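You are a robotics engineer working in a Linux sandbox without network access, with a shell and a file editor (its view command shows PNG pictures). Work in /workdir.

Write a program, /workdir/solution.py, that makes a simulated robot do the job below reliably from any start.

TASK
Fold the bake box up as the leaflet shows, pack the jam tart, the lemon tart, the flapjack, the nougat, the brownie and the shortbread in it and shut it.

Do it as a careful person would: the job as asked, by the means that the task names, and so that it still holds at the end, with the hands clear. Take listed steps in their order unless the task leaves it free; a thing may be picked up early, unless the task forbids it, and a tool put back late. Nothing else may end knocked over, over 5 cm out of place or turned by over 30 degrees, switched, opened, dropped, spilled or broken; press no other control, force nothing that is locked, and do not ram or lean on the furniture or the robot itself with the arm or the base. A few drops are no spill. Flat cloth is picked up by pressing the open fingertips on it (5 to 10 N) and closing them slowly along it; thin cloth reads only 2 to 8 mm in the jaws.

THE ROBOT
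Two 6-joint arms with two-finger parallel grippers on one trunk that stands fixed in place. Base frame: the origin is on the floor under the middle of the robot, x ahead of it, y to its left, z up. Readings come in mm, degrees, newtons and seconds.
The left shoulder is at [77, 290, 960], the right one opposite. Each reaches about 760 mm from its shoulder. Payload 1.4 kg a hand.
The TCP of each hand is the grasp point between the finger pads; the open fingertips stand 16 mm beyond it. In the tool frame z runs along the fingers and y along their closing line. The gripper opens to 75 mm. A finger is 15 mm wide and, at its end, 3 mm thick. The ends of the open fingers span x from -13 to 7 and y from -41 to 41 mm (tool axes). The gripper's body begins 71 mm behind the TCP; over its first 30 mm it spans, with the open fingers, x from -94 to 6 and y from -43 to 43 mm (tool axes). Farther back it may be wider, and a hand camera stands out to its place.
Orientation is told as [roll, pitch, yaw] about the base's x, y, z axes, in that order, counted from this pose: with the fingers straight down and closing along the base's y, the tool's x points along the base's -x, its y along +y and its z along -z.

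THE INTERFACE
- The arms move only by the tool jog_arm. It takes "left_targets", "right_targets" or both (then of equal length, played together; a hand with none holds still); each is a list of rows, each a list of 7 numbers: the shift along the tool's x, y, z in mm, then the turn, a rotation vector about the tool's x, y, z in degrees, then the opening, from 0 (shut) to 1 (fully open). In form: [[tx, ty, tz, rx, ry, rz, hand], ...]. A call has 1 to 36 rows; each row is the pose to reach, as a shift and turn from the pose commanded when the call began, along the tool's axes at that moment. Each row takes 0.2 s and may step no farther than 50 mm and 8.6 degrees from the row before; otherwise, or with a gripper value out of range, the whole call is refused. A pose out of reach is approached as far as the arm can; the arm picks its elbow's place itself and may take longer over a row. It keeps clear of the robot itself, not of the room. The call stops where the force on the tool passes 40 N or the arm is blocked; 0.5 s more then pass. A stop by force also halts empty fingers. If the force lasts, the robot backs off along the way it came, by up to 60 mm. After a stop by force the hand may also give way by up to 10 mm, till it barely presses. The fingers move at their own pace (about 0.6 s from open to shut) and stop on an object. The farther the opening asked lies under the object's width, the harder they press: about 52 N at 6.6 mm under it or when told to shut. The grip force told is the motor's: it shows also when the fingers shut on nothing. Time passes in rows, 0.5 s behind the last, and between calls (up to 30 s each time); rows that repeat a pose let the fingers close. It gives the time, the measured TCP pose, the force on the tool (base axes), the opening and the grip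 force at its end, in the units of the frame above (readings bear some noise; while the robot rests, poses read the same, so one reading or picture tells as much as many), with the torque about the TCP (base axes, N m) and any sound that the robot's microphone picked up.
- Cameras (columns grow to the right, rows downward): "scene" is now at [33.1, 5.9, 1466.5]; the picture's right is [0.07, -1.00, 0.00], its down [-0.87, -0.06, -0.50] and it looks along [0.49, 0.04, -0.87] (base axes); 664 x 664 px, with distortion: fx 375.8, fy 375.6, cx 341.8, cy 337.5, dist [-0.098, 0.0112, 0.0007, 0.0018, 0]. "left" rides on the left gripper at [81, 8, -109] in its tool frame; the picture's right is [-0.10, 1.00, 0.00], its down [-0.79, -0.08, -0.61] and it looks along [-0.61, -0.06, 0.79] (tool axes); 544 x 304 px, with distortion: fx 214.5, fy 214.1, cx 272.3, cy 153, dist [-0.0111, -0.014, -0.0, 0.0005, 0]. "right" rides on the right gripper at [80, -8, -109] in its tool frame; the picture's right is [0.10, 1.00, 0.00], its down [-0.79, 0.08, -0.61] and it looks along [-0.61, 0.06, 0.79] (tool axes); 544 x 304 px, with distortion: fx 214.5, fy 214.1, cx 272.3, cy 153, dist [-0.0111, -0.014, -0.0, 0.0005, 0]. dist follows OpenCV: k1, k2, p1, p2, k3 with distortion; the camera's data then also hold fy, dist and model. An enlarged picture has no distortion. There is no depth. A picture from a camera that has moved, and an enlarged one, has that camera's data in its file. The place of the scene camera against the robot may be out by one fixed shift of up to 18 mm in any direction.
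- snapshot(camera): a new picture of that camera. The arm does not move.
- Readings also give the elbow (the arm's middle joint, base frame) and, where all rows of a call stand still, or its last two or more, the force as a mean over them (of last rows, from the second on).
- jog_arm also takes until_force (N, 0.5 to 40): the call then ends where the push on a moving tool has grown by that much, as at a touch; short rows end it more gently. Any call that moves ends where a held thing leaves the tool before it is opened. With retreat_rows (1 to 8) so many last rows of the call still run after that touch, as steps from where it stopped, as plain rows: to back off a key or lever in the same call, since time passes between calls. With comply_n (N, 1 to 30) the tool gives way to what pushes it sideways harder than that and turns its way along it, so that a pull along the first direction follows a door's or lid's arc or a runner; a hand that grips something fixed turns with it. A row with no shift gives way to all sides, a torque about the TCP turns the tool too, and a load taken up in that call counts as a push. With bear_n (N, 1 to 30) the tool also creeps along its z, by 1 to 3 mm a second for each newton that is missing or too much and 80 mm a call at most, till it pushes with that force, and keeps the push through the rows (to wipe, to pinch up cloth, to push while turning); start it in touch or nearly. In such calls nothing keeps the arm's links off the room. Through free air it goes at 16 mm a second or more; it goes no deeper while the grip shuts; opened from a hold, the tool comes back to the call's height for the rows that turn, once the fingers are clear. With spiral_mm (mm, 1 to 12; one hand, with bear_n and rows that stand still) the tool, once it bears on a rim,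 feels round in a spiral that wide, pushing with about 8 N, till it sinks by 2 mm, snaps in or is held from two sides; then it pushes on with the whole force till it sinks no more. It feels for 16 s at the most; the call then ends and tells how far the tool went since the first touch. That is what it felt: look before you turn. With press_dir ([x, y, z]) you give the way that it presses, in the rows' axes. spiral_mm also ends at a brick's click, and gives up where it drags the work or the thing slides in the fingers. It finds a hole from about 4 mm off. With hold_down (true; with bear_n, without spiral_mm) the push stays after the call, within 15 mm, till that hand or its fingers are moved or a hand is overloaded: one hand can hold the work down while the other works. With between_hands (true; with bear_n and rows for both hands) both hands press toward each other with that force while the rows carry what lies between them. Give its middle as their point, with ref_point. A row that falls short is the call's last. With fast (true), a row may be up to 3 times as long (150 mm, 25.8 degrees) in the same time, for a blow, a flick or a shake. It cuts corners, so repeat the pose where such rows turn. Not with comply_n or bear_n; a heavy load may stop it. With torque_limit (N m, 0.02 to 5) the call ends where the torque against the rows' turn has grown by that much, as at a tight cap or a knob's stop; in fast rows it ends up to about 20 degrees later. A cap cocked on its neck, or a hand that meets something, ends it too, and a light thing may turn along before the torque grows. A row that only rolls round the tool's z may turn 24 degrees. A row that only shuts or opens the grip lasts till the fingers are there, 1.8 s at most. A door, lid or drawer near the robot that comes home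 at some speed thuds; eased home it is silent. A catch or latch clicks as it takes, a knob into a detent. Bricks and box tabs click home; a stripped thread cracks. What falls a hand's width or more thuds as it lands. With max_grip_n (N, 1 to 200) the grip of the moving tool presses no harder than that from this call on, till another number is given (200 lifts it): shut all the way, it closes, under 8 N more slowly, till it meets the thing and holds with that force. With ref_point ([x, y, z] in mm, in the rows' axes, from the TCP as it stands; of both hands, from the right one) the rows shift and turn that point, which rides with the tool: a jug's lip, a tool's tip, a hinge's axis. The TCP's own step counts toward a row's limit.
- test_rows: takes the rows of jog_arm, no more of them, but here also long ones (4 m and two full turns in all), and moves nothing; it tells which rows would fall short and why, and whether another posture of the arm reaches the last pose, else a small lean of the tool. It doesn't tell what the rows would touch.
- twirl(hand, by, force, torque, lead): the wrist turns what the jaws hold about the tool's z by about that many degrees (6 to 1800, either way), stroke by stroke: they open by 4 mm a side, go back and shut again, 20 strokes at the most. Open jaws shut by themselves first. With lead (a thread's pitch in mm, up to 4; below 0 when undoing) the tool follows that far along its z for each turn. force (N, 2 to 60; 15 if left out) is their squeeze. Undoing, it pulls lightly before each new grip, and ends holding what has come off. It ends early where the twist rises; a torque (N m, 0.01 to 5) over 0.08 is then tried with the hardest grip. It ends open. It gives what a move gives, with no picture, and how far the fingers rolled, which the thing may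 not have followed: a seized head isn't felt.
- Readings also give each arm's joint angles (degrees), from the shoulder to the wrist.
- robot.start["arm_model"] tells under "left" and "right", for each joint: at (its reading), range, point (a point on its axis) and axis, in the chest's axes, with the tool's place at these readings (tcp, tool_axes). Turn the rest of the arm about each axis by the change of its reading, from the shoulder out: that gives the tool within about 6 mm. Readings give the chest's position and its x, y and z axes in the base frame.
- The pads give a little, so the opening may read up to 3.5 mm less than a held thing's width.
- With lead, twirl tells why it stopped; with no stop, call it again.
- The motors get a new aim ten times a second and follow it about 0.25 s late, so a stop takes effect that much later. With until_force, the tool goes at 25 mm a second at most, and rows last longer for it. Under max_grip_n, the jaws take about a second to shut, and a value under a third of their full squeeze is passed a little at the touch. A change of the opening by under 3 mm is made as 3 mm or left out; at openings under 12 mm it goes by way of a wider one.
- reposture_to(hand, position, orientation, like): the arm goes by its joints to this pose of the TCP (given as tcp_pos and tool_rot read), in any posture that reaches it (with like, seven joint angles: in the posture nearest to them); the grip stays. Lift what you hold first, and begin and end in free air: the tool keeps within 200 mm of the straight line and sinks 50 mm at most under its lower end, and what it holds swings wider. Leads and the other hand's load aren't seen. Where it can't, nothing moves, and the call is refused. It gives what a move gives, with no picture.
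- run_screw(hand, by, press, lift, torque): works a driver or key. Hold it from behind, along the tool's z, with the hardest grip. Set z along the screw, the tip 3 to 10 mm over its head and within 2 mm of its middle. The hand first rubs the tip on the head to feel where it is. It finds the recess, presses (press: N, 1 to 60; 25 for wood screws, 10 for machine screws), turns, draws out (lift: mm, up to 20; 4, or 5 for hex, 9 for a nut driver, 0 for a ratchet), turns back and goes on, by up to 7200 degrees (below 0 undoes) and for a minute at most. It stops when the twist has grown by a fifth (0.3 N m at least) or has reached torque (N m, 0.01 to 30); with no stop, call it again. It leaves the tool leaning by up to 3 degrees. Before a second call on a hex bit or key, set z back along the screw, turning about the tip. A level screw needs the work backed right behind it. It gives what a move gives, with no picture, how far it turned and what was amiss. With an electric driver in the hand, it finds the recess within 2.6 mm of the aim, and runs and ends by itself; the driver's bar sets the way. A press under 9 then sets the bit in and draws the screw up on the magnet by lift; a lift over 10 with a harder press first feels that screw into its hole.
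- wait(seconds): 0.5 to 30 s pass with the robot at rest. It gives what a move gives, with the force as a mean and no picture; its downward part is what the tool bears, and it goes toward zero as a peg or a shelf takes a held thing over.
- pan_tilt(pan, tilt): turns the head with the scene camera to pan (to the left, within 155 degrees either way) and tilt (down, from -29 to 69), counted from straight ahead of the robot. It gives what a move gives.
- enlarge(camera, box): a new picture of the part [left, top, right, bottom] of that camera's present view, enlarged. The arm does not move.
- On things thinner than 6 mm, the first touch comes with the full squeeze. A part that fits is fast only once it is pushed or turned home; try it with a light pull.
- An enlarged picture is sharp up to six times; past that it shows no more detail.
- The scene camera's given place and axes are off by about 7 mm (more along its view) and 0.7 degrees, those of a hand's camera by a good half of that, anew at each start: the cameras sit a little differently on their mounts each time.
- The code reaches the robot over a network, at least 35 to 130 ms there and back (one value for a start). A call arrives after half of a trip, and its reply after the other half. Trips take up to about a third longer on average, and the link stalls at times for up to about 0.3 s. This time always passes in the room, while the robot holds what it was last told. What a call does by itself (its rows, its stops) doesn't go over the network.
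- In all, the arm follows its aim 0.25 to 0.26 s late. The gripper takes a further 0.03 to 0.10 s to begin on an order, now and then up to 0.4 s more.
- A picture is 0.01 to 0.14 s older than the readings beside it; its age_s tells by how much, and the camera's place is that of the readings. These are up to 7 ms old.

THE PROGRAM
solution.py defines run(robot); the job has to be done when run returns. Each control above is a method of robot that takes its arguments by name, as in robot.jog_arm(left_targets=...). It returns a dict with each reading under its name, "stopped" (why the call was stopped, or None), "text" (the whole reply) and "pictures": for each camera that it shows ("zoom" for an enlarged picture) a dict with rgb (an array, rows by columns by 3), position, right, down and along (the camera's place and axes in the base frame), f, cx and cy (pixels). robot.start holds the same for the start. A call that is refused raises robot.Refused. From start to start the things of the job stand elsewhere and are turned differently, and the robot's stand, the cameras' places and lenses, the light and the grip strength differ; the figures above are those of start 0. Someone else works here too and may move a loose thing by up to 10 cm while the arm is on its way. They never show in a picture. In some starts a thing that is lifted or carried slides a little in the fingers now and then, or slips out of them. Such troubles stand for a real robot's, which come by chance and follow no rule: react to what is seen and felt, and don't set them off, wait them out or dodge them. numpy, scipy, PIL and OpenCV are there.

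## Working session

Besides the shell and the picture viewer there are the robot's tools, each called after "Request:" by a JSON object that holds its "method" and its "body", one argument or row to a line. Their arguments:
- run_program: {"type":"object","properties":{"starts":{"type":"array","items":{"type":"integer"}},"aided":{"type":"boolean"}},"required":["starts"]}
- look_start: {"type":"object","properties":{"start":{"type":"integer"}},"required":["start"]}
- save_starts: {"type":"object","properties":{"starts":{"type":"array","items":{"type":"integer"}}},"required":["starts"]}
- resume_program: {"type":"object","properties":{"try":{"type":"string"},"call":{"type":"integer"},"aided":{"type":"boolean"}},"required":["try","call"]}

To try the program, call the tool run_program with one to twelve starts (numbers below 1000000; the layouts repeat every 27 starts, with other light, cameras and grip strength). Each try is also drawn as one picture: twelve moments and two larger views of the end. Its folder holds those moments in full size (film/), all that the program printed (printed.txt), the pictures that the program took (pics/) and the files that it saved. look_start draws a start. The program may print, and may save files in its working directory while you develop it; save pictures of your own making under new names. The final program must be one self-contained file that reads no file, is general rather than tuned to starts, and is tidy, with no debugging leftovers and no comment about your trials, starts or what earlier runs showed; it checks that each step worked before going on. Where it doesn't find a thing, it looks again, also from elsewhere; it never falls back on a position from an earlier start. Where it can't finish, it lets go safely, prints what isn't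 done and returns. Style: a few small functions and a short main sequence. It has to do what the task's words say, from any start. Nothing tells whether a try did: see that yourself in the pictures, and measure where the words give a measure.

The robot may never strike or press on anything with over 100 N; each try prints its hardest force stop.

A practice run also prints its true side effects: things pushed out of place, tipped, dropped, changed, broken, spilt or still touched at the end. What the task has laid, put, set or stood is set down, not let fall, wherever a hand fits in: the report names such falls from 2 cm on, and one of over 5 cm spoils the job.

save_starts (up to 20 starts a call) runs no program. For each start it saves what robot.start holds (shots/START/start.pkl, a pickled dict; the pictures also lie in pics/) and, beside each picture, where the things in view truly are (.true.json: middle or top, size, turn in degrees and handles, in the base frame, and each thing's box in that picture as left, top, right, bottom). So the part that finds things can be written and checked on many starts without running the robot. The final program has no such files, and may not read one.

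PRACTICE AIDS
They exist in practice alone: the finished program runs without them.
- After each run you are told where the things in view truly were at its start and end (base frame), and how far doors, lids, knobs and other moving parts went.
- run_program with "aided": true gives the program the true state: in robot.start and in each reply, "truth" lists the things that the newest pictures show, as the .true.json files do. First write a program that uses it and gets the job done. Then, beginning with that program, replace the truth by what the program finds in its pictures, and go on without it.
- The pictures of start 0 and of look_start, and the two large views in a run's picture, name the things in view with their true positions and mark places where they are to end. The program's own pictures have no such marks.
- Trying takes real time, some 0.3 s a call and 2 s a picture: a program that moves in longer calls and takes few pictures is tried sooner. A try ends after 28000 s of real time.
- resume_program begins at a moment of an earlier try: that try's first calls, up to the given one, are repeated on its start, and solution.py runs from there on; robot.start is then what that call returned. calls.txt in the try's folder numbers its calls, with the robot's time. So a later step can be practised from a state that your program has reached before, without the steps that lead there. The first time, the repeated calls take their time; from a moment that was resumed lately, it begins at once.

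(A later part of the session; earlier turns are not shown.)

Request:
{"method": "run_program", "body": {
  "starts": [253,247,270,271,272,273,275,276,277,278,279,281],
  "aided": true
}}

```text
start 253: the program ran to its end; ended at 33 s after 18 calls; force stops 0; side effects: none; picture: runs/089_start253/film.png
truly, at the start (base frame, mm): bake box middle [517.0, 205.0, 741.0], turned -11.0 degrees; jam tart middle [504.0, -238.0, 752.0], turned 111.0 degrees; bake box inside top [518.0, 207.0, 743.0], turned -11.0 degrees; lemon tart middle [482.0, -165.0, 752.0], turned 99.0 degrees; flapjack middle [432.0, -259.0, 753.0], turned 110.0 degrees; nougat middle [410.0, -187.0, 754.0], turned 103.0 degrees; brownie middle [360.0, -281.0, 754.0], turned 114.0 degrees; shortbread middle [338.0, -208.0, 752.0], turned 101.0 degrees; bake box left front ear middle [385.0, 126.0, 741.0], turned to -0.0 degrees (shut 90.0, open 0.0); bake box inner wall middle [489.0, 54.0, 741.0], turned to 0.0 degrees (shut 90.0, open 0.0); bake box wall top middle [494.0, 80.0, 741.0], turned to -0.0 degrees (shut 90.0, open 0.0); bake box left side middle [404.0, 227.0, 741.0], turned to 0.0 degrees (shut 90.0, open 0.0); bake box front wall middle [499.0, 107.0, 741.0], turned to -0.0 degrees (shut 90.0, open 0.0); baking tray middle [421.0, -223.0, 744.0], turned 106.0 degrees; bake box left back ear middle [423.0, 325.0, 741.0], turned to 0.0 degrees (shut 90.0, open 0.0); bake box right front ear middle [611.0, 84.0, 741.0], turned to -0.0 degrees (shut 90.0, open 0.0)
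truly, at the end (base frame, mm): bake box middle [517.0, 205.0, 741.0], turned -11.0 degrees; jam tart middle [504.0, -238.0, 752.0], turned 111.0 degrees; bake box inside top [518.0, 207.0, 743.0], turned -11.0 degrees; lemon tart middle [482.0, -165.0, 752.0], turned 99.0 degrees; flapjack middle [432.0, -259.0, 753.0], turned 110.0 degrees; nougat middle [410.0, -187.0, 754.0], turned 103.0 degrees; brownie middle [360.0, -281.0, 754.0], turned 114.0 degrees; shortbread middle [338.0, -208.0, 752.0], turned 101.0 degrees; bake box left lid wing middle [451.0, 420.0, 741.0], turned to 0.0 degrees (shut 90.0, open 0.0); bake box left back ear middle [423.0, 325.0, 741.0], turned to 0.0 degrees (shut 90.0, open 0.0); baking tray middle [421.0, -223.0, 744.0], turned 106.0 degrees; bake box left side middle [404.0, 227.0, 741.0], turned to 0.0 degrees (shut 90.0, open 0.0); bake box lid middle [553.0, 397.0, 741.0], turned to 0.0 degrees (shut 90.0, open 0.0); bake box lid flap middle [570.0, 486.0, 741.0], turned to 0.0 degrees (shut 90.0, open 0.0); bake box back wall middle [536.0, 304.0, 741.0], turned to -0.0 degrees (shut 90.0, open 0.0)
truly, parts that move: bake box left front ear turns from 90 (shut) to 0 (open) degrees: -0 at the start, -0 to -0 on the way, -0 at the end; bake box inner wall turns from 90 (shut) to 0 (open) degrees: 0 at the start, 0 to 0 on the way, 0 at the end; bake box wall top turns from 90 (shut) to 0 (open) degrees: -0 at the start, -0 to -0 on the way, -0 at the end; bake box left side turns from 90 (shut) to 0 (open) degrees: 0 at the start, 0 to 0 on the way, 0 at the end; bake box front wall turns from 90 (shut) to 0 (open) degrees: -0 at the start, -0 to -0 on the way, -0 at the end; bake box left back ear turns from 90 (shut) to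 0 (open) degrees: 0 at the start, 0 to 0 on the way, 0 at the end; bake box right front ear turns from 90 (shut) to 0 (open) degrees: -0 at the start, -0 to -0 on the way, -0 at the end; bake box left lid wing turns from 90 (shut) to 0 (open) degrees: 0 at the start, 0 to 0 on the way, 0 at the end

start 247: the program ran to its end; ended at 840 s after 663 calls; force stops 0; side effects: none; picture: runs/089_start247/film.png
truly, at the start (base frame, mm): bake box middle [462.0, 114.0, 741.0], turned -40.0 degrees; jam tart middle [435.0, -348.0, 752.0], turned 24.0 degrees; bake box inside top [463.0, 115.0, 743.0], turned -40.0 degrees; lemon tart middle [506.0, -323.0, 752.0], turned 12.0 degrees; flapjack middle [410.0, -277.0, 753.0], turned 23.0 degrees; nougat middle [482.0, -252.0, 754.0], turned 16.0 degrees; brownie middle [385.0, -206.0, 754.0], turned 27.0 degrees; shortbread middle [457.0, -181.0, 752.0], turned 14.0 degrees; bake box left front ear middle [308.0, 109.0, 741.0], turned to -0.0 degrees (shut 90.0, open 0.0); bake box inner wall middle [364.0, -4.0, 741.0], turned to 0.0 degrees (shut 90.0, open 0.0); bake box wall top middle [381.0, 16.0, 741.0], turned to -0.0 degrees (shut 90.0, open 0.0); bake box front wall middle [398.0, 37.0, 741.0], turned to -0.0 degrees (shut 90.0, open 0.0); baking tray middle [446.0, -264.0, 744.0], turned 19.0 degrees; bake box left side middle [373.0, 188.0, 741.0], turned to 0.0 degrees (shut 90.0, open 0.0); bake box right front ear middle [485.0, -38.0, 741.0], turned to -0.0 degrees (shut 90.0, open 0.0); bake box right side middle [550.0, 40.0, 741.0], turned to 0.0 degrees (shut 90.0, open 0.0)
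truly, at the end (base frame, mm): bake box middle [462.0, 114.0, 741.0], turned -40.0 degrees; jam tart middle [429.0, -349.0, 752.0], turned 37.0 degrees; bake box inside top [463.0, 115.0, 743.0], turned -40.0 degrees; lemon tart middle [492.0, -321.0, 752.0], turned 16.0 degrees; flapjack middle [388.0, -287.0, 753.0], turned 23.0 degrees; nougat middle [487.0, -254.0, 754.0], turned 19.0 degrees; brownie middle [383.0, -207.0, 754.0], turned 30.0 degrees; shortbread middle [460.0, -180.0, 752.0], turned 18.0 degrees; baking tray middle [444.0, -265.0, 744.0], turned 19.0 degrees; bake box right front ear middle [485.0, -38.0, 741.0], turned to -0.0 degrees (shut 90.0, open 0.0); bake box inner wall middle [364.0, -4.0, 741.0], turned to 0.0 degrees (shut 90.0, open 0.0); bake box wall top middle [381.0, 16.0, 741.0], turned to -0.0 degrees (shut 90.0, open 0.0); bake box front wall middle [398.0, 37.0, 741.0], turned to -0.0 degrees (shut 90.0, open 0.0); bake box right side middle [550.0, 40.0, 741.0], turned to 0.0 degrees (shut 90.0, open 0.0); bake box left front ear middle [308.0, 109.0, 741.0], turned to -0.0 degrees (shut 90.0, open 0.0); bake box right back ear middle [614.0, 117.0, 741.0], turned to 0.0 degrees (shut 90.0, open 0.0)
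truly, parts that move: bake box left front ear turns from 90 (shut) to 0 (open) degrees: -0 at the start, -0 to -0 on the way, -0 at the end; bake box inner wall turns from 90 (shut) to 0 (open) degrees: 0 at the start, 0 to 0 on the way, 0 at the end; bake box wall top turns from 90 (shut) to 0 (open) degrees: -0 at the start, -0 to -0 on the way, -0 at the end; bake box front wall turns from 90 (shut) to 0 (open) degrees: -0 at the start, -0 to -0 on the way, -0 at the end; bake box left side turns from 90 (shut) to 0 (open) degrees: 0 at the start, 0 to 0 on the way, 0 at the end; bake box right front ear turns from 90 (shut) to 0 (open) degrees: -0 at the start, -0 to -0 on the way, -0 at the end; bake box right side turns from 90 (shut) to 0 (open) degrees: 0 at the start, 0 to 0 on the way, 0 at the end; bake box left back ear turns from 90 (shut) to 0 (open) degrees: 0 at the start, 0 to 0 on the way, 0 at the end
ja:p le:q fl:r no:g br:p sh:q

start 270: the program ran to its end; ended at 857 s after 668 calls; force stops 0; side effects: none; picture: runs/089_start270/film.png
truly, at the start (base frame, mm): bake box middle [484.0, 207.0, 741.0], turned -30.0 degrees; jam tart middle [346.0, -189.0, 752.0], turned -56.0 degrees; bake box inside top [485.0, 208.0, 743.0], turned -30.0 degrees; lemon tart middle [382.0, -256.0, 752.0], turned -68.0 degrees; flapjack middle [412.0, -153.0, 753.0], turned -57.0 degrees; nougat middle [448.0, -220.0, 754.0], turned -64.0 degrees; brownie middle [478.0, -117.0, 754.0], turned -53.0 degrees; shortbread middle [514.0, -184.0, 752.0], turned -66.0 degrees; bake box left front ear middle [333.0, 176.0, 741.0], turned to -0.0 degrees (shut 90.0, open 0.0); baking tray middle [430.0, -187.0, 744.0], turned -61.0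 degrees; bake box inner wall middle [406.0, 74.0, 741.0], turned to 0.0 degrees (shut 90.0, open 0.0); bake box wall top middle [420.0, 97.0, 741.0], turned to -0.0 degrees (shut 90.0, open 0.0); bake box front wall middle [433.0, 120.0, 741.0], turned to -0.0 degrees (shut 90.0, open 0.0); bake box left side middle [384.0, 265.0, 741.0], turned to 0.0 degrees (shut 90.0, open 0.0); bake box right front ear middle [531.0, 60.0, 741.0], turned to -0.0 degrees (shut 90.0, open 0.0); bake box left back ear middle [435.0, 351.0, 741.0], turned to 0.0 degrees (shut 90.0, open 0.0)
truly, at the end (base frame, mm): bake box middle [484.0, 207.0, 741.0], turned -30.0 degrees; jam tart middle [345.0, -186.0, 752.0], turned -56.0 degrees; bake box inside top [485.0, 208.0, 743.0], turned -30.0 degrees; lemon tart middle [359.0, -255.0, 752.0], turned -66.0 degrees; flapjack middle [385.0, -169.0, 753.0], turned -55.0 degrees; nougat middle [426.0, -227.0, 754.0], turned -65.0 degrees; brownie middle [468.0, -124.0, 754.0], turned -55.0 degrees; shortbread middle [505.0, -190.0, 752.0], turned -65.0 degrees; baking tray middle [430.0, -186.0, 744.0], turned -61.0 degrees; bake box right front ear middle [531.0, 60.0, 741.0], turned to -0.0 degrees (shut 90.0, open 0.0); bake box inner wall middle [406.0, 74.0, 741.0], turned to 0.0 degrees (shut 90.0, open 0.0); bake box wall top middle [420.0, 97.0, 741.0], turned to -0.0 degrees (shut 90.0, open 0.0); bake box front wall middle [433.0, 120.0, 741.0], turned to -0.0 degrees (shut 90.0, open 0.0); bake box right side middle [583.0, 149.0, 741.0], turned to 0.0 degrees (shut 90.0, open 0.0); bake box left back ear middle [435.0, 351.0, 741.0], turned to 0.0 degrees (shut 90.0, open 0.0); bake box left lid wing middle [493.0, 431.0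, 741.0], turned to 0.0 degrees (shut 90.0, open 0.0)
truly, parts that move: bake box left front ear turns from 90 (shut) to 0 (open) degrees: -0 at the start, -0 to -0 on the way, -0 at the end; bake box inner wall turns from 90 (shut) to 0 (open) degrees: 0 at the start, 0 to 0 on the way, 0 at the end; bake box wall top turns from 90 (shut) to 0 (open) degrees: -0 at the start, -0 to -0 on the way, -0 at the end; bake box front wall turns from 90 (shut) to 0 (open) degrees: -0 at the start, -0 to -0 on the way, -0 at the end; bake box left side turns from 90 (shut) to 0 (open) degrees: 0 at the start, 0 to 0 on the way, 0 at the end; bake box right front ear turns from 90 (shut) to 0 (open) degrees: -0 at the start, -0 to -0 on the way, -0 at the end; bake box left back ear turns from 90 (shut) to 0 (open) degrees: 0 at the start, 0 to 0 on the way, 0 at the end; bake box left lid wing turns from 90 (shut) to 0 (open) degrees: 0 at the start, 0 to 0 on the way, 0 at the end
ja:g le:p fl:q no:r br:g sh:p

start 271: the program ran to its end; ended at 832 s after 636 calls; force stops 0; side effects: none; picture: runs/089_start271/film.png
truly, at the start (base frame, mm): bake box middle [486.0, 248.0, 741.0], turned -9.0 degrees; jam tart middle [431.0, -115.0, 752.0], turned -65.0 degrees; bake box inside top [486.0, 250.0, 743.0], turned -9.0 degrees; lemon tart middle [457.0, -186.0, 752.0], turned -77.0 degrees; flapjack middle [501.0, -89.0, 753.0], turned -66.0 degrees; nougat middle [528.0, -160.0, 754.0], turned -73.0 degrees; brownie middle [571.0, -63.0, 754.0], turned -62.0 degrees; shortbread middle [598.0, -134.0, 752.0], turned -75.0 degrees; bake box left front ear middle [356.0, 166.0, 741.0], turned to -0.0 degrees (shut 90.0, open 0.0); bake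 box left side middle [372.0, 267.0, 741.0], turned to 0.0 degrees (shut 90.0, open 0.0); bake box inner wall middle [461.0, 97.0, 741.0], turned to 0.0 degrees (shut 90.0, open 0.0); bake box wall top middle [465.0, 123.0, 741.0], turned to -0.0 degrees (shut 90.0, open 0.0); bake box front wall middle [470.0, 149.0, 741.0], turned to -0.0 degrees (shut 90.0, open 0.0); bake box left back ear middle [388.0, 365.0, 741.0], turned to 0.0 degrees (shut 90.0, open 0.0); baking tray middle [514.0, -125.0, 744.0], turned -70.0 degrees; bake box right front ear middle [583.0, 129.0, 741.0], turned to -0.0 degrees (shut 90.0, open 0.0)
truly, at the end (base frame, mm): bake box middle [486.0, 248.0, 741.0], turned -9.0 degrees; jam tart middle [418.0, -115.0, 752.0], turned -66.0 degrees; bake box inside top [486.0, 250.0, 743.0], turned -9.0 degrees; lemon tart middle [456.0, -187.0, 752.0], turned -66.0 degrees; flapjack middle [490.0, -95.0, 753.0], turned -66.0 degrees; nougat middle [487.0, -158.0, 754.0], turned -71.0 degrees; brownie middle [587.0, -53.0, 754.0], turned -62.0 degrees; shortbread middle [617.0, -130.0, 752.0], turned -75.0 degrees; baking tray middle [514.0, -125.0, 744.0], turned -70.0 degrees; bake box right front ear middle [583.0, 129.0, 741.0], turned to -0.0 degrees (shut 90.0, open 0.0); bake box inner wall middle [461.0, 97.0, 741.0], turned to 0.0 degrees (shut 90.0, open 0.0); bake box wall top middle [465.0, 123.0, 741.0], turned to -0.0 degrees (shut 90.0, open 0.0); bake box left lid wing middle [413.0, 461.0, 741.0], turned to 0.0 degrees (shut 90.0, open 0.0); bake box front wall middle [470.0, 149.0, 741.0], turned to -0.0 degrees (shut 90.0, open 0.0); bake box left back ear middle [388.0, 365.0, 741.0], turned to 0.0 degrees (shut 90.0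, open 0.0); bake box right side middle [599.0, 230.0, 741.0], turned to 0.0 degrees (shut 90.0, open 0.0)
truly, parts that move: bake box left front ear turns from 90 (shut) to 0 (open) degrees: -0 at the start, -0 to -0 on the way, -0 at the end; bake box left side turns from 90 (shut) to 0 (open) degrees: 0 at the start, 0 to 0 on the way, 0 at the end; bake box inner wall turns from 90 (shut) to 0 (open) degrees: 0 at the start, 0 to 0 on the way, 0 at the end; bake box wall top turns from 90 (shut) to 0 (open) degrees: -0 at the start, -0 to -0 on the way, -0 at the end; bake box front wall turns from 90 (shut) to 0 (open) degrees: -0 at the start, -0 to -0 on the way, -0 at the end; bake box left back ear turns from 90 (shut) to 0 (open) degrees: 0 at the start, 0 to 0 on the way, 0 at the end; bake box right front ear turns from 90 (shut) to 0 (open) degrees: -0 at the start, -0 to -0 on the way, -0 at the end; bake box left lid wing turns from 90 (shut) to 0 (open) degrees: 0 at the start, 0 to 0 on the way, 0 at the end
ja:q le:r fl:g no:p br:q sh:r

start 272: the program ran to its end; ended at 942 s after 664 calls; force stops 0; side effects: none; picture: runs/089_start272/film.png
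truly, at the start (base frame, mm): bake box middle [393.0, 192.0, 741.0], turned 7.0 degrees; jam tart middle [399.0, -97.0, 752.0], turned -138.0 degrees; bake box inside top [392.0, 194.0, 743.0], turned 7.0 degrees; lemon tart middle [339.0, -143.0, 752.0], turned -150.0 degrees; flapjack middle [444.0, -157.0, 753.0], turned -139.0 degrees; nougat middle [384.0, -203.0, 754.0], turned -146.0 degrees; brownie middle [489.0, -217.0, 754.0], turned -135.0 degrees; shortbread middle [429.0, -263.0, 752.0], turned -148.0 degrees; bake box left front ear middle [291.0, 77.0, 741.0], turned to -0.0 degrees (shut 90.0, open 0.0); bake box left side middle [278.0, 178.0, 741.0], turned to 0.0 degrees (shut 90.0, open 0.0); bake box wall top middle [408.0, 66.0, 741.0], turned to -0.0 degrees (shut 90.0, open 0.0); bake box front wall middle [405.0, 92.0, 741.0], turned to -0.0 degrees (shut 90.0, open 0.0); bake box inner wall middle [411.0, 40.0, 741.0], turned to 0.0 degrees (shut 90.0, open 0.0); baking tray middle [414.0, -180.0, 744.0], turned -143.0 degrees; bake box left back ear middle [267.0, 277.0, 741.0], turned to 0.0 degrees (shut 90.0, open 0.0); bake box right front ear middle [519.0, 104.0, 741.0], turned to -0.0 degrees (shut 90.0, open 0.0)
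truly, at the end (base frame, mm): bake box middle [393.0, 192.0, 741.0], turned 7.0 degrees; jam tart middle [395.0, -95.0, 752.0], turned -142.0 degrees; bake box inside top [392.0, 194.0, 743.0], turned 7.0 degrees; lemon tart middle [338.0, -133.0, 752.0], turned -149.0 degrees; flapjack middle [446.0, -155.0, 753.0], turned -137.0 degrees; nougat middle [386.0, -200.0, 754.0], turned -147.0 degrees; brownie middle [489.0, -222.0, 754.0], turned -137.0 degrees; shortbread middle [417.0, -278.0, 752.0], turned -144.0 degrees; baking tray middle [414.0, -180.0, 744.0], turned -143.0 degrees; bake box lid flap middle [358.0, 476.0, 741.0], turned to 0.0 degrees (shut 90.0, open 0.0); bake box left lid wing middle [265.0, 376.0, 741.0], turned to 0.0 degrees (shut 90.0, open 0.0); bake box lid middle [369.0, 386.0, 741.0], turned to 0.0 degrees (shut 90.0, open 0.0); bake box inner wall middle [411.0, 40.0, 741.0], turned to 0.0 degrees (shut 90.0, open 0.0); bake box wall top middle [408.0, 66.0, 741.0], turned to -0.0 degrees (shut 90.0, open 0.0); bake box left back ear middle [267.0, 277.0, 741.0], turned to 0.0 degrees (shut 90.0, open 0.0); bake box right lid wing middle [473.0, 401.0, 741.0], turned to 0.0 degrees (shut 90.0, open 0.0)
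truly, parts that move: bake box left front ear turns from 90 (shut) to 0 (open) degrees: -0 at the start, -0 to -0 on the way, -0 at the end; bake box left side turns from 90 (shut) to 0 (open) degrees: 0 at the start, 0 to 0 on the way, 0 at the end; bake box wall top turns from 90 (shut) to 0 (open) degrees: -0 at the start, -0 to -0 on the way, -0 at the end; bake box front wall turns from 90 (shut) to 0 (open) degrees: -0 at the start, -0 to -0 on the way, -0 at the end; bake box inner wall turns from 90 (shut) to 0 (open) degrees: 0 at the start, 0 to 0 on the way, 0 at the end; bake box left back ear turns from 90 (shut) to 0 (open) degrees: 0 at the start, 0 to 0 on the way, 0 at the end; bake box right front ear turns from 90 (shut) to 0 (open) degrees: -0 at the start, -0 to -0 on the way, -0 at the end; bake box left lid wing turns from 90 (shut) to 0 (open) degrees: 0 at the start, 0 to 0 on the way, 0 at the end
ja:g le:p fl:q no:r br:g sh:p

start 273: the program ran to its end; ended at 832 s after 655 calls; force stops 0; side effects: bake shortbread broken; picture: runs/089_start273/film.png
truly, at the start (base frame, mm): bake box middle [417.0, 239.0, 741.0], turned -98.0 degrees; jam tart middle [296.0, -145.0, 752.0], turned -26.0 degrees; bake box inside top [418.0, 239.0, 743.0], turned -98.0 degrees; lemon tart middle [361.0, -185.0, 752.0], turned -38.0 degrees; flapjack middle [335.0, -81.0, 753.0], turned -27.0 degrees; nougat middle [400.0, -121.0, 754.0], turned -34.0 degrees; brownie middle [374.0, -17.0, 754.0], turned -23.0 degrees; shortbread middle [439.0, -57.0, 752.0], turned -36.0 degrees; bake box right front ear middle [299.0, 139.0, 741.0], turned to -0.0 degrees (shut 90.0, open 0.0); baking tray middle [367.0, -101.0, 744.0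], turned -31.0 degrees; bake box right side middle [401.0, 125.0, 741.0], turned to 0.0 degrees (shut 90.0, open 0.0); bake box front wall middle [317.0, 253.0, 741.0], turned to -0.0 degrees (shut 90.0, open 0.0); bake box wall top middle [291.0, 257.0, 741.0], turned to -0.0 degrees (shut 90.0, open 0.0); bake box inner wall middle [264.0, 260.0, 741.0], turned to 0.0 degrees (shut 90.0, open 0.0); bake box right back ear middle [499.0, 112.0, 741.0], turned to 0.0 degrees (shut 90.0, open 0.0); bake box left front ear middle [331.0, 367.0, 741.0], turned to -0.0 degrees (shut 90.0, open 0.0)
truly, at the end (base frame, mm): bake box middle [417.0, 239.0, 741.0], turned -98.0 degrees; jam tart middle [297.0, -142.0, 752.0], turned -36.0 degrees; bake box inside top [418.0, 239.0, 743.0], turned -98.0 degrees; lemon tart middle [358.0, -185.0, 752.0], turned -41.0 degrees; flapjack middle [330.0, -92.0, 753.0], turned -25.0 degrees; nougat middle [400.0, -121.0, 754.0], turned -35.0 degrees; brownie middle [373.0, -20.0, 754.0], turned -25.0 degrees; shortbread middle [439.0, -60.0, 752.0], turned -40.0 degrees; baking tray middle [367.0, -101.0, 744.0], turned -31.0 degrees; bake box right back ear middle [499.0, 112.0, 741.0], turned to 0.0 degrees (shut 90.0, open 0.0); bake box right side middle [401.0, 125.0, 741.0], turned to 0.0 degrees (shut 90.0, open 0.0); bake box right lid wing middle [599.0, 108.0, 741.0], turned to 0.0 degrees (shut 90.0, open 0.0); bake box right front ear middle [299.0, 139.0, 741.0], turned to -0.0 degrees (shut 90.0, open 0.0); bake box back wall middle [516.0, 226.0, 741.0], turned to -0.0 degrees (shut 90.0, open 0.0); bake box left front ear middle [331.0, 367.0, 741.0], turned to -0.0 degrees (shut 90.0, open 0.0); bake box lid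 middle [610.0, 212.0, 741.0], turned to 0.0 degrees (shut 90.0, open 0.0)
truly, parts that move: bake box right front ear turns from 90 (shut) to 0 (open) degrees: -0 at the start, -0 to -0 on the way, -0 at the end; bake box right side turns from 90 (shut) to 0 (open) degrees: 0 at the start, 0 to 0 on the way, 0 at the end; bake box front wall turns from 90 (shut) to 0 (open) degrees: -0 at the start, -0 to -0 on the way, -0 at the end; bake box wall top turns from 90 (shut) to 0 (open) degrees: -0 at the start, -0 to -0 on the way, -0 at the end; bake box inner wall turns from 90 (shut) to 0 (open) degrees: 0 at the start, 0 to 0 on the way, 0 at the end; bake box right back ear turns from 90 (shut) to 0 (open) degrees: 0 at the start, 0 to 0 on the way, 0 at the end; bake box left front ear turns from 90 (shut) to 0 (open) degrees: -0 at the start, -0 to -0 on the way, -0 at the end; bake box left side turns from 90 (shut) to 0 (open) degrees: 0 at the start, 0 to 0 on the way, 0 at the end
ja:r le:g fl:p no:q br:r sh:g

start 275: the program ran to its end; ended at 862 s after 648 calls; force stops 0; side effects: none; picture: runs/089_start275/film.png
truly, at the start (base frame, mm): bake box middle [499.0, 242.0, 741.0], turned -39.0 degrees; jam tart middle [486.0, -156.0, 752.0], turned -21.0 degrees; bake box inside top [500.0, 243.0, 743.0], turned -39.0 degrees; lemon tart middle [555.0, -190.0, 752.0], turned -33.0 degrees; flapjack middle [520.0, -89.0, 753.0], turned -22.0 degrees; nougat middle [588.0, -123.0, 754.0], turned -29.0 degrees; brownie middle [553.0, -22.0, 754.0], turned -18.0 degrees; shortbread middle [621.0, -55.0, 752.0], turned -31.0 degrees; bake box inner wall middle [402.0, 122.0, 741.0], turned to 0.0 degrees (shut 90.0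, open 0.0); bake box wall top middle [419.0, 143.0, 741.0], turned to -0.0 degrees (shut 90.0, open 0.0); bake box left front ear middle [345.0, 235.0, 741.0], turned to -0.0 degrees (shut 90.0, open 0.0); bake box front wall middle [435.0, 164.0, 741.0], turned to -0.0 degrees (shut 90.0, open 0.0); bake box left side middle [409.0, 314.0, 741.0], turned to 0.0 degrees (shut 90.0, open 0.0); bake box right front ear middle [523.0, 90.0, 741.0], turned to -0.0 degrees (shut 90.0, open 0.0); bake box right side middle [588.0, 169.0, 741.0], turned to 0.0 degrees (shut 90.0, open 0.0); bake box left back ear middle [472.0, 391.0, 741.0], turned to 0.0 degrees (shut 90.0, open 0.0)
truly, at the end (base frame, mm): bake box middle [499.0, 242.0, 741.0], turned -39.0 degrees; jam tart middle [481.0, -156.0, 752.0], turned -15.0 degrees; bake box inside top [500.0, 243.0, 743.0], turned -39.0 degrees; lemon tart middle [548.0, -189.0, 752.0], turned -35.0 degrees; flapjack middle [514.0, -97.0, 753.0], turned -20.0 degrees; nougat middle [594.0, -117.0, 754.0], turned -30.0 degrees; brownie middle [561.0, -22.0, 754.0], turned -21.0 degrees; shortbread middle [645.0, -44.0, 752.0], turned -5.0 degrees; baking tray middle [554.0, -106.0, 744.0], turned -26.0 degrees; bake box right front ear middle [523.0, 90.0, 741.0], turned to -0.0 degrees (shut 90.0, open 0.0); bake box right side middle [588.0, 169.0, 741.0], turned to 0.0 degrees (shut 90.0, open 0.0); bake box inner wall middle [402.0, 122.0, 741.0], turned to 0.0 degrees (shut 90.0, open 0.0); bake box wall top middle [419.0, 143.0, 741.0], turned to -0.0 degrees (shut 90.0, open 0.0); bake box front wall middle [435.0, 164.0, 741.0], turned to -0.0 degrees (shut 90.0, open 0.0); bake box right back ear middle [651.0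, 247.0, 741.0], turned to 0.0 degrees (shut 90.0, open 0.0); bake box left side middle [409.0, 314.0, 741.0], turned to 0.0 degrees (shut 90.0, open 0.0)
truly, parts that move: bake box inner wall turns from 90 (shut) to 0 (open) degrees: 0 at the start, 0 to 0 on the way, 0 at the end; bake box wall top turns from 90 (shut) to 0 (open) degrees: -0 at the start, -0 to -0 on the way, -0 at the end; bake box left front ear turns from 90 (shut) to 0 (open) degrees: -0 at the start, -0 to -0 on the way, -0 at the end; bake box front wall turns from 90 (shut) to 0 (open) degrees: -0 at the start, -0 to -0 on the way, -0 at the end; bake box left side turns from 90 (shut) to 0 (open) degrees: 0 at the start, 0 to 0 on the way, 0 at the end; bake box right front ear turns from 90 (shut) to 0 (open) degrees: -0 at the start, -0 to -0 on the way, -0 at the end; bake box right side turns from 90 (shut) to 0 (open) degrees: 0 at the start, 0 to 0 on the way, 0 at the end; bake box left back ear turns from 90 (shut) to 0 (open) degrees: 0 at the start, 0 to 0 on the way, 0 at the end
ja:r le:g fl:p no:q br:r sh:g

start 276: the program ran to its end; ended at 862 s after 673 calls; force stops 0; side effects: none; picture: runs/089_start276/film.png
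truly, at the start (base frame, mm): bake box middle [559.0, 244.0, 741.0], turned 32.0 degrees; jam tart middle [459.0, -244.0, 752.0], turned -14.0 degrees; bake box inside top [558.0, 246.0, 743.0], turned 32.0 degrees; lemon tart middle [531.0, -269.0, 752.0], turned -26.0 degrees; flapjack middle [484.0, -174.0, 753.0], turned -15.0 degrees; nougat middle [555.0, -199.0, 754.0], turned -22.0 degrees; brownie middle [508.0, -103.0, 754.0], turned -11.0 degrees; shortbread middle [580.0, -128.0, 752.0], turned -24.0 degrees; bake box left side middle [462.0, 183.0, 741.0], turned to 0.0 degrees (shut 90.0, open 0.0); bake box left back ear middle [409.0, 267.0, 741.0], turned to 0.0 degrees (shut 90.0, open 0.0); baking tray middle [520.0, -186.0, 744.0], turned -19.0 degrees; bake box left front ear middle [517.0, 96.0, 741.0], turned to -0.0 degrees (shut 90.0, open 0.0); bake box left lid wing middle [364.0, 356.0, 741.0], turned to 0.0 degrees (shut 90.0, open 0.0); bake box back wall middle [505.0, 329.0, 741.0], turned to -0.0 degrees (shut 90.0, open 0.0); bake box front wall middle [613.0, 160.0, 741.0], turned to -0.0 degrees (shut 90.0, open 0.0); bake box wall top middle [627.0, 137.0, 741.0], turned to -0.0 degrees (shut 90.0, open 0.0)
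truly, at the end (base frame, mm): bake box middle [559.0, 244.0, 741.0], turned 32.0 degrees; jam tart middle [446.0, -240.0, 752.0], turned -17.0 degrees; bake box inside top [558.0, 246.0, 743.0], turned 32.0 degrees; lemon tart middle [524.0, -270.0, 752.0], turned -16.0 degrees; flapjack middle [484.0, -178.0, 753.0], turned -15.0 degrees; nougat middle [557.0, -205.0, 754.0], turned -19.0 degrees; brownie middle [500.0, -138.0, 754.0], turned -16.0 degrees; shortbread middle [586.0, -137.0, 752.0], turned -19.0 degrees; baking tray middle [520.0, -186.0, 744.0], turned -19.0 degrees; bake box left front ear middle [517.0, 96.0, 741.0], turned to -0.0 degrees (shut 90.0, open 0.0); bake box inner wall middle [641.0, 115.0, 741.0], turned to 0.0 degrees (shut 90.0, open 0.0); bake box wall top middle [627.0, 137.0, 741.0], turned to -0.0 degrees (shut 90.0, open 0.0); bake box lid flap middle [406.0, 486.0, 741.0], turned to 0.0 degrees (shut 90.0, open 0.0); bake box front wall middle [613.0, 160.0, 741.0], turned to -0.0 degrees (shut 90.0, open 0.0); bake box left lid wing middle [364.0, 356.0, 741.0], turned to 0.0 degrees (shut 90.0, open 0.0); bake box lid middle [455.0, 409.0, 741.0], turned to 0.0 degrees (shut 90.0, open 0.0)
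truly, parts that move: bake box left side turns from 90 (shut) to 0 (open) degrees: 0 at the start, 0 to 0 on the way, 0 at the end; bake box left back ear turns from 90 (shut) to 0 (open) degrees: 0 at the start, 0 to 0 on the way, 0 at the end; bake box left front ear turns from 90 (shut) to 0 (open) degrees: -0 at the start, -0 to -0 on the way, -0 at the end; bake box left lid wing turns from 90 (shut) to 0 (open) degrees: 0 at the start, 0 to 0 on the way, 0 at the end; bake box back wall turns from 90 (shut) to 0 (open) degrees: -0 at the start, -0 to -0 on the way, -0 at the end; bake box front wall turns from 90 (shut) to 0 (open) degrees: -0 at the start, -0 to -0 on the way, -0 at the end; bake box wall top turns from 90 (shut) to 0 (open) degrees: -0 at the start, -0 to -0 on the way, -0 at the end; bake box lid flap turns from 90 (shut) to 0 (open) degrees: 0 at the start, 0 to 0 on the way, 0 at the end
ja:g le:p fl:q no:r br:g sh:p

start 277: the program ran to its end; ended at 829 s after 638 calls; force stops 0; side effects: none; picture: runs/089_start277/film.png
truly, at the start (base frame, mm): bake box middle [506.0, 220.0, 741.0], turned 11.0 degrees; jam tart middle [516.0, -231.0, 752.0], turned -14.0 degrees; bake box inside top [505.0, 221.0, 743.0], turned 11.0 degrees; lemon tart middle [588.0, -256.0, 752.0], turned -26.0 degrees; flapjack middle [541.0, -160.0, 753.0], turned -15.0 degrees; nougat middle [613.0, -186.0, 754.0], turned -22.0 degrees; brownie middle [566.0, -90.0, 754.0], turned -11.0 degrees; shortbread middle [638.0, -115.0, 752.0], turned -24.0 degrees; bake box left side middle [393.0, 197.0, 741.0], turned to 0.0 degrees (shut 90.0, open 0.0); bake box left front ear middle [413.0, 97.0, 741.0], turned to -0.0 degrees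 (shut 90.0, open 0.0); bake box left back ear middle [374.0, 295.0, 741.0], turned to 0.0 degrees (shut 90.0, open 0.0); bake box front wall middle [525.0, 121.0, 741.0], turned to -0.0 degrees (shut 90.0, open 0.0); bake box wall top middle [530.0, 95.0, 741.0], turned to -0.0 degrees (shut 90.0, open 0.0); bake box inner wall middle [535.0, 69.0, 741.0], turned to 0.0 degrees (shut 90.0, open 0.0); bake box back wall middle [486.0, 318.0, 741.0], turned to -0.0 degrees (shut 90.0, open 0.0); bake box left lid wing middle [365.0, 394.0, 741.0], turned to 0.0 degrees (shut 90.0, open 0.0)
truly, at the end (base frame, mm): bake box middle [506.0, 220.0, 741.0], turned 11.0 degrees; jam tart middle [503.0, -229.0, 752.0], turned -8.0 degrees; bake box inside top [505.0, 221.0, 743.0], turned 11.0 degrees; lemon tart middle [586.0, -255.0, 752.0], turned -15.0 degrees; flapjack middle [543.0, -162.0, 753.0], turned -15.0 degrees; nougat middle [617.0, -192.0, 754.0], turned -25.0 degrees; brownie middle [562.0, -82.0, 754.0], turned -10.0 degrees; shortbread middle [640.0, -106.0, 752.0], turned -32.0 degrees; baking tray middle [577.0, -173.0, 744.0], turned -19.0 degrees; bake box inner wall middle [535.0, 69.0, 741.0], turned to 0.0 degrees (shut 90.0, open 0.0); bake box wall top middle [530.0, 95.0, 741.0], turned to -0.0 degrees (shut 90.0, open 0.0); bake box front wall middle [525.0, 121.0, 741.0], turned to -0.0 degrees (shut 90.0, open 0.0); bake box right front ear middle [638.0, 141.0, 741.0], turned to -0.0 degrees (shut 90.0, open 0.0); bake box left lid wing middle [365.0, 394.0, 741.0], turned to 0.0 degrees (shut 90.0, open 0.0); bake box left front ear middle [413.0, 97.0, 741.0], turned to -0.0 degrees (shut 90.0, open 0.0); bake box lid flap middle [451.0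, 500.0, 741.0], turned to 0.0 degrees (shut 90.0, open 0.0)
truly, parts that move: bake box left side turns from 90 (shut) to 0 (open) degrees: 0 at the start, 0 to 0 on the way, 0 at the end; bake box left front ear turns from 90 (shut) to 0 (open) degrees: -0 at the start, -0 to -0 on the way, -0 at the end; bake box left back ear turns from 90 (shut) to 0 (open) degrees: 0 at the start, 0 to 0 on the way, 0 at the end; bake box front wall turns from 90 (shut) to 0 (open) degrees: -0 at the start, -0 to -0 on the way, -0 at the end; bake box wall top turns from 90 (shut) to 0 (open) degrees: -0 at the start, -0 to -0 on the way, -0 at the end; bake box inner wall turns from 90 (shut) to 0 (open) degrees: 0 at the start, 0 to 0 on the way, 0 at the end; bake box back wall turns from 90 (shut) to 0 (open) degrees: -0 at the start, -0 to -0 on the way, -0 at the end; bake box left lid wing turns from 90 (shut) to 0 (open) degrees: 0 at the start, 0 to 0 on the way, 0 at the end
ja:q le:r fl:g no:p br:q sh:r

start 278: the program ran to its end; ended at 849 s after 646 calls; force stops 0; side effects: none; picture: runs/089_start278/film.png
truly, at the start (base frame, mm): bake box middle [478.0, 137.0, 741.0], turned -43.0 degrees; jam tart middle [523.0, -313.0, 752.0], turned 38.0 degrees; bake box inside top [479.0, 139.0, 743.0], turned -43.0 degrees; lemon tart middle [587.0, -271.0, 752.0], turned 26.0 degrees; flapjack middle [483.0, -250.0, 753.0], turned 37.0 degrees; nougat middle [547.0, -208.0, 754.0], turned 30.0 degrees; brownie middle [442.0, -187.0, 754.0], turned 41.0 degrees; shortbread middle [506.0, -145.0, 752.0], turned 28.0 degrees; bake box inner wall middle [373.0, 25.0, 741.0], turned to 0.0 degrees (shut 90.0, open 0.0); bake box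 left front ear middle [324.0, 141.0, 741.0], turned to -0.0 degrees (shut 90.0, open 0.0); bake box wall top middle [391.0, 44.0, 741.0], turned to -0.0 degrees (shut 90.0, open 0.0); bake box front wall middle [409.0, 64.0, 741.0], turned to -0.0 degrees (shut 90.0, open 0.0); bake box left side middle [393.0, 216.0, 741.0], turned to 0.0 degrees (shut 90.0, open 0.0); bake box right front ear middle [492.0, -16.0, 741.0], turned to -0.0 degrees (shut 90.0, open 0.0); bake box right side middle [562.0, 59.0, 741.0], turned to 0.0 degrees (shut 90.0, open 0.0); bake box left back ear middle [461.0, 289.0, 741.0], turned to 0.0 degrees (shut 90.0, open 0.0)
truly, at the end (base frame, mm): bake box middle [478.0, 137.0, 741.0], turned -43.0 degrees; jam tart middle [516.0, -312.0, 752.0], turned 36.0 degrees; bake box inside top [479.0, 139.0, 743.0], turned -43.0 degrees; lemon tart middle [582.0, -270.0, 752.0], turned 28.0 degrees; flapjack middle [480.0, -248.0, 753.0], turned 36.0 degrees; nougat middle [545.0, -207.0, 754.0], turned 31.0 degrees; brownie middle [428.0, -194.0, 754.0], turned 41.0 degrees; shortbread middle [511.0, -147.0, 752.0], turned 26.0 degrees; baking tray middle [515.0, -229.0, 744.0], turned 33.0 degrees; bake box right front ear middle [492.0, -16.0, 741.0], turned to -0.0 degrees (shut 90.0, open 0.0); bake box right side middle [562.0, 59.0, 741.0], turned to 0.0 degrees (shut 90.0, open 0.0); bake box inner wall middle [373.0, 25.0, 741.0], turned to 0.0 degrees (shut 90.0, open 0.0); bake box wall top middle [391.0, 44.0, 741.0], turned to -0.0 degrees (shut 90.0, open 0.0); bake box front wall middle [409.0, 64.0, 741.0], turned to -0.0 degrees (shut 90.0, open 0.0); bake box right back ear middle [630.0, 132.0, 741.0], turned to 0.0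 degrees (shut 90.0, open 0.0); bake box left front ear middle [324.0, 141.0, 741.0], turned to -0.0 degrees (shut 90.0, open 0.0)
truly, parts that move: bake box inner wall turns from 90 (shut) to 0 (open) degrees: 0 at the start, 0 to 0 on the way, 0 at the end; bake box left front ear turns from 90 (shut) to 0 (open) degrees: -0 at the start, -0 to -0 on the way, -0 at the end; bake box wall top turns from 90 (shut) to 0 (open) degrees: -0 at the start, -0 to -0 on the way, -0 at the end; bake box front wall turns from 90 (shut) to 0 (open) degrees: -0 at the start, -0 to -0 on the way, -0 at the end; bake box left side turns from 90 (shut) to 0 (open) degrees: 0 at the start, 0 to 0 on the way, 0 at the end; bake box right front ear turns from 90 (shut) to 0 (open) degrees: -0 at the start, -0 to -0 on the way, -0 at the end; bake box right side turns from 90 (shut) to 0 (open) degrees: 0 at the start, 0 to 0 on the way, 0 at the end; bake box left back ear turns from 90 (shut) to 0 (open) degrees: 0 at the start, 0 to 0 on the way, 0 at the end
ja:r le:g fl:p no:q br:r sh:g

start 279: the program ran to its end; ended at 846 s after 638 calls; force stops 0; side effects: none; picture: runs/089_start279/film.png
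truly, at the start (base frame, mm): bake box middle [374.0, 188.0, 741.0], turned -71.0 degrees; jam tart middle [424.0, -38.0, 752.0], turned -85.0 degrees; bake box inside top [376.0, 189.0, 743.0], turned -71.0 degrees; lemon tart middle [424.0, -114.0, 752.0], turned -97.0 degrees; flapjack middle [499.0, -38.0, 753.0], turned -86.0 degrees; nougat middle [499.0, -114.0, 754.0], turned -93.0 degrees; brownie middle [574.0, -37.0, 754.0], turned -82.0 degrees; shortbread middle [574.0, -113.0, 752.0], turned -95.0 degrees; bake box front wall middle [279.0, 156.0, 741.0], turned to -0.0 degrees (shut 90.0, open 0.0); bake box wall top middle [254.0, 147.0, 741.0], turned to -0.0 degrees (shut 90.0, open 0.0); bake box inner wall middle [229.0, 139.0, 741.0], turned to -0.0 degrees (shut 90.0, open 0.0); bake box left front ear middle [240.0, 264.0, 741.0], turned to -0.0 degrees (shut 90.0, open 0.0); baking tray middle [499.0, -76.0, 744.0], turned -90.0 degrees; bake box right front ear middle [314.0, 46.0, 741.0], turned to -0.0 degrees (shut 90.0, open 0.0); bake box left side middle [337.0, 297.0, 741.0], turned to 0.0 degrees (shut 90.0, open 0.0); bake box right side middle [411.0, 79.0, 741.0], turned to 0.0 degrees (shut 90.0, open 0.0)
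truly, at the end (base frame, mm): bake box middle [374.0, 188.0, 741.0], turned -71.0 degrees; jam tart middle [423.0, -39.0, 752.0], turned -91.0 degrees; bake box inside top [376.0, 189.0, 743.0], turned -71.0 degrees; lemon tart middle [417.0, -111.0, 752.0], turned -91.0 degrees; flapjack middle [491.0, -32.0, 753.0], turned -84.0 degrees; nougat middle [493.0, -114.0, 754.0], turned -94.0 degrees; brownie middle [571.0, -35.0, 754.0], turned -84.0 degrees; shortbread middle [579.0, -112.0, 752.0], turned -94.0 degrees; baking tray middle [499.0, -76.0, 744.0], turned -90.0 degrees; bake box right back ear middle [505.0, 111.0, 741.0], turned to 0.0 degrees (shut 90.0, open 0.0); bake box right side middle [411.0, 79.0, 741.0], turned to 0.0 degrees (shut 90.0, open 0.0); bake box right lid wing middle [595.0, 152.0, 741.0], turned to 0.0 degrees (shut 90.0, open 0.0); bake box right front ear middle [314.0, 46.0, 741.0], turned to -0.0 degrees (shut 90.0, open 0.0); bake box left side middle [337.0, 297.0, 741.0], turned to 0.0 degrees (shut 90.0, open 0.0); bake box back wall middle [469.0, 220.0, 741.0], turned to -0.0 degrees (shut 90.0, open 0.0); bake box left front ear middle [240.0, 264.0, 741.0], turned to -0.0 degrees (shut 90.0, open 0.0)
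truly, parts that move: bake box front wall turns from 90 (shut) to 0 (open) degrees: -0 at the start, -0 to -0 on the way, -0 at the end; bake box wall top turns from 90 (shut) to 0 (open) degrees: -0 at the start, -0 to -0 on the way, -0 at the end; bake box inner wall turns from 90 (shut) to 0 (open) degrees: -0 at the start, -0 to -0 on the way, -0 at the end; bake box left front ear turns from 90 (shut) to 0 (open) degrees: -0 at the start, -0 to -0 on the way, -0 at the end; bake box right front ear turns from 90 (shut) to 0 (open) degrees: -0 at the start, -0 to -0 on the way, -0 at the end; bake box left side turns from 90 (shut) to 0 (open) degrees: 0 at the start, 0 to 0 on the way, 0 at the end; bake box right side turns from 90 (shut) to 0 (open) degrees: 0 at the start, 0 to 0 on the way, 0 at the end; bake box left back ear turns from 90 (shut) to 0 (open) degrees: 0 at the start, 0 to 0 on the way, 0 at the end
ja:r le:g fl:p no:q br:r sh:g

start 281: the program ran to its end; ended at 838 s after 666 calls; force stops 0; side effects: none; picture: runs/089_start281/film.png
truly, at the start (base frame, mm): bake box middle [394.0, 178.0, 741.0], turned -37.0 degrees; jam tart middle [528.0, -101.0, 752.0], turned -163.0 degrees; bake box inside top [395.0, 179.0, 743.0], turned -37.0 degrees; lemon tart middle [454.0, -116.0, 752.0], turned -175.0 degrees; flapjack middle [543.0, -174.0, 753.0], turned -164.0 degrees; nougat middle [469.0, -190.0, 754.0], turned -171.0 degrees; brownie middle [558.0, -248.0, 754.0], turned -160.0 degrees; shortbread middle [484.0, -263.0, 752.0], turned -173.0 degrees; bake box inner wall middle [300.0, 56.0, 741.0], turned to 0.0 degrees (shut 90.0, open 0.0); bake box wall top middle [316.0, 77.0, 741.0], turned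 to -0.0 degrees (shut 90.0, open 0.0); bake box front wall middle [333.0, 98.0, 741.0], turned to -0.0 degrees (shut 90.0, open 0.0); bake box left front ear middle [240.0, 167.0, 741.0], turned to -0.0 degrees (shut 90.0, open 0.0); bake box right front ear middle [423.0, 27.0, 741.0], turned to -0.0 degrees (shut 90.0, open 0.0); bake box left side middle [302.0, 248.0, 741.0], turned to 0.0 degrees (shut 90.0, open 0.0); baking tray middle [506.0, -182.0, 744.0], turned -168.0 degrees; bake box right side middle [485.0, 108.0, 741.0], turned to 0.0 degrees (shut 90.0, open 0.0)
truly, at the end (base frame, mm): bake box middle [394.0, 178.0, 741.0], turned -37.0 degrees; jam tart middle [523.0, -101.0, 752.0], turned -169.0 degrees; bake box inside top [395.0, 179.0, 743.0], turned -37.0 degrees; lemon tart middle [449.0, -114.0, 752.0], turned -169.0 degrees; flapjack middle [548.0, -173.0, 753.0], turned -166.0 degrees; nougat middle [477.0, -186.0, 754.0], turned -172.0 degrees; brownie middle [549.0, -255.0, 754.0], turned -155.0 degrees; shortbread middle [488.0, -262.0, 752.0], turned -175.0 degrees; baking tray middle [506.0, -182.0, 744.0], turned -168.0 degrees; bake box right front ear middle [423.0, 27.0, 741.0], turned to -0.0 degrees (shut 90.0, open 0.0); bake box left back ear middle [363.0, 327.0, 741.0], turned to 0.0 degrees (shut 90.0, open 0.0); bake box left lid wing middle [431.0, 399.0, 741.0], turned to 0.0 degrees (shut 90.0, open 0.0); bake box inner wall middle [300.0, 56.0, 741.0], turned to 0.0 degrees (shut 90.0, open 0.0); bake box left side middle [302.0, 248.0, 741.0], turned to 0.0 degrees (shut 90.0, open 0.0); bake box right side middle [485.0, 108.0, 741.0], turned to 0.0 degrees (shut 90.0, open 0.0); bake box wall top middle [316.0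, 77.0, 741.0], turned to -0.0 degrees (shut 90.0, open 0.0)
truly, parts that move: bake box inner wall turns from 90 (shut) to 0 (open) degrees: 0 at the start, 0 to 0 on the way, 0 at the end; bake box wall top turns from 90 (shut) to 0 (open) degrees: -0 at the start, -0 to -0 on the way, -0 at the end; bake box front wall turns from 90 (shut) to 0 (open) degrees: -0 at the start, -0 to -0 on the way, -0 at the end; bake box left front ear turns from 90 (shut) to 0 (open) degrees: -0 at the start, -0 to -0 on the way, -0 at the end; bake box right front ear turns from 90 (shut) to 0 (open) degrees: -0 at the start, -0 to -0 on the way, -0 at the end; bake box left side turns from 90 (shut) to 0 (open) degrees: 0 at the start, 0 to 0 on the way, 0 at the end; bake box right side turns from 90 (shut) to 0 (open) degrees: 0 at the start, 0 to 0 on the way, 0 at the end; bake box left back ear turns from 90 (shut) to 0 (open) degrees: 0 at the start, 0 to 0 on the way, 0 at the end
ja:g le:p fl:q no:r br:g sh:p
```

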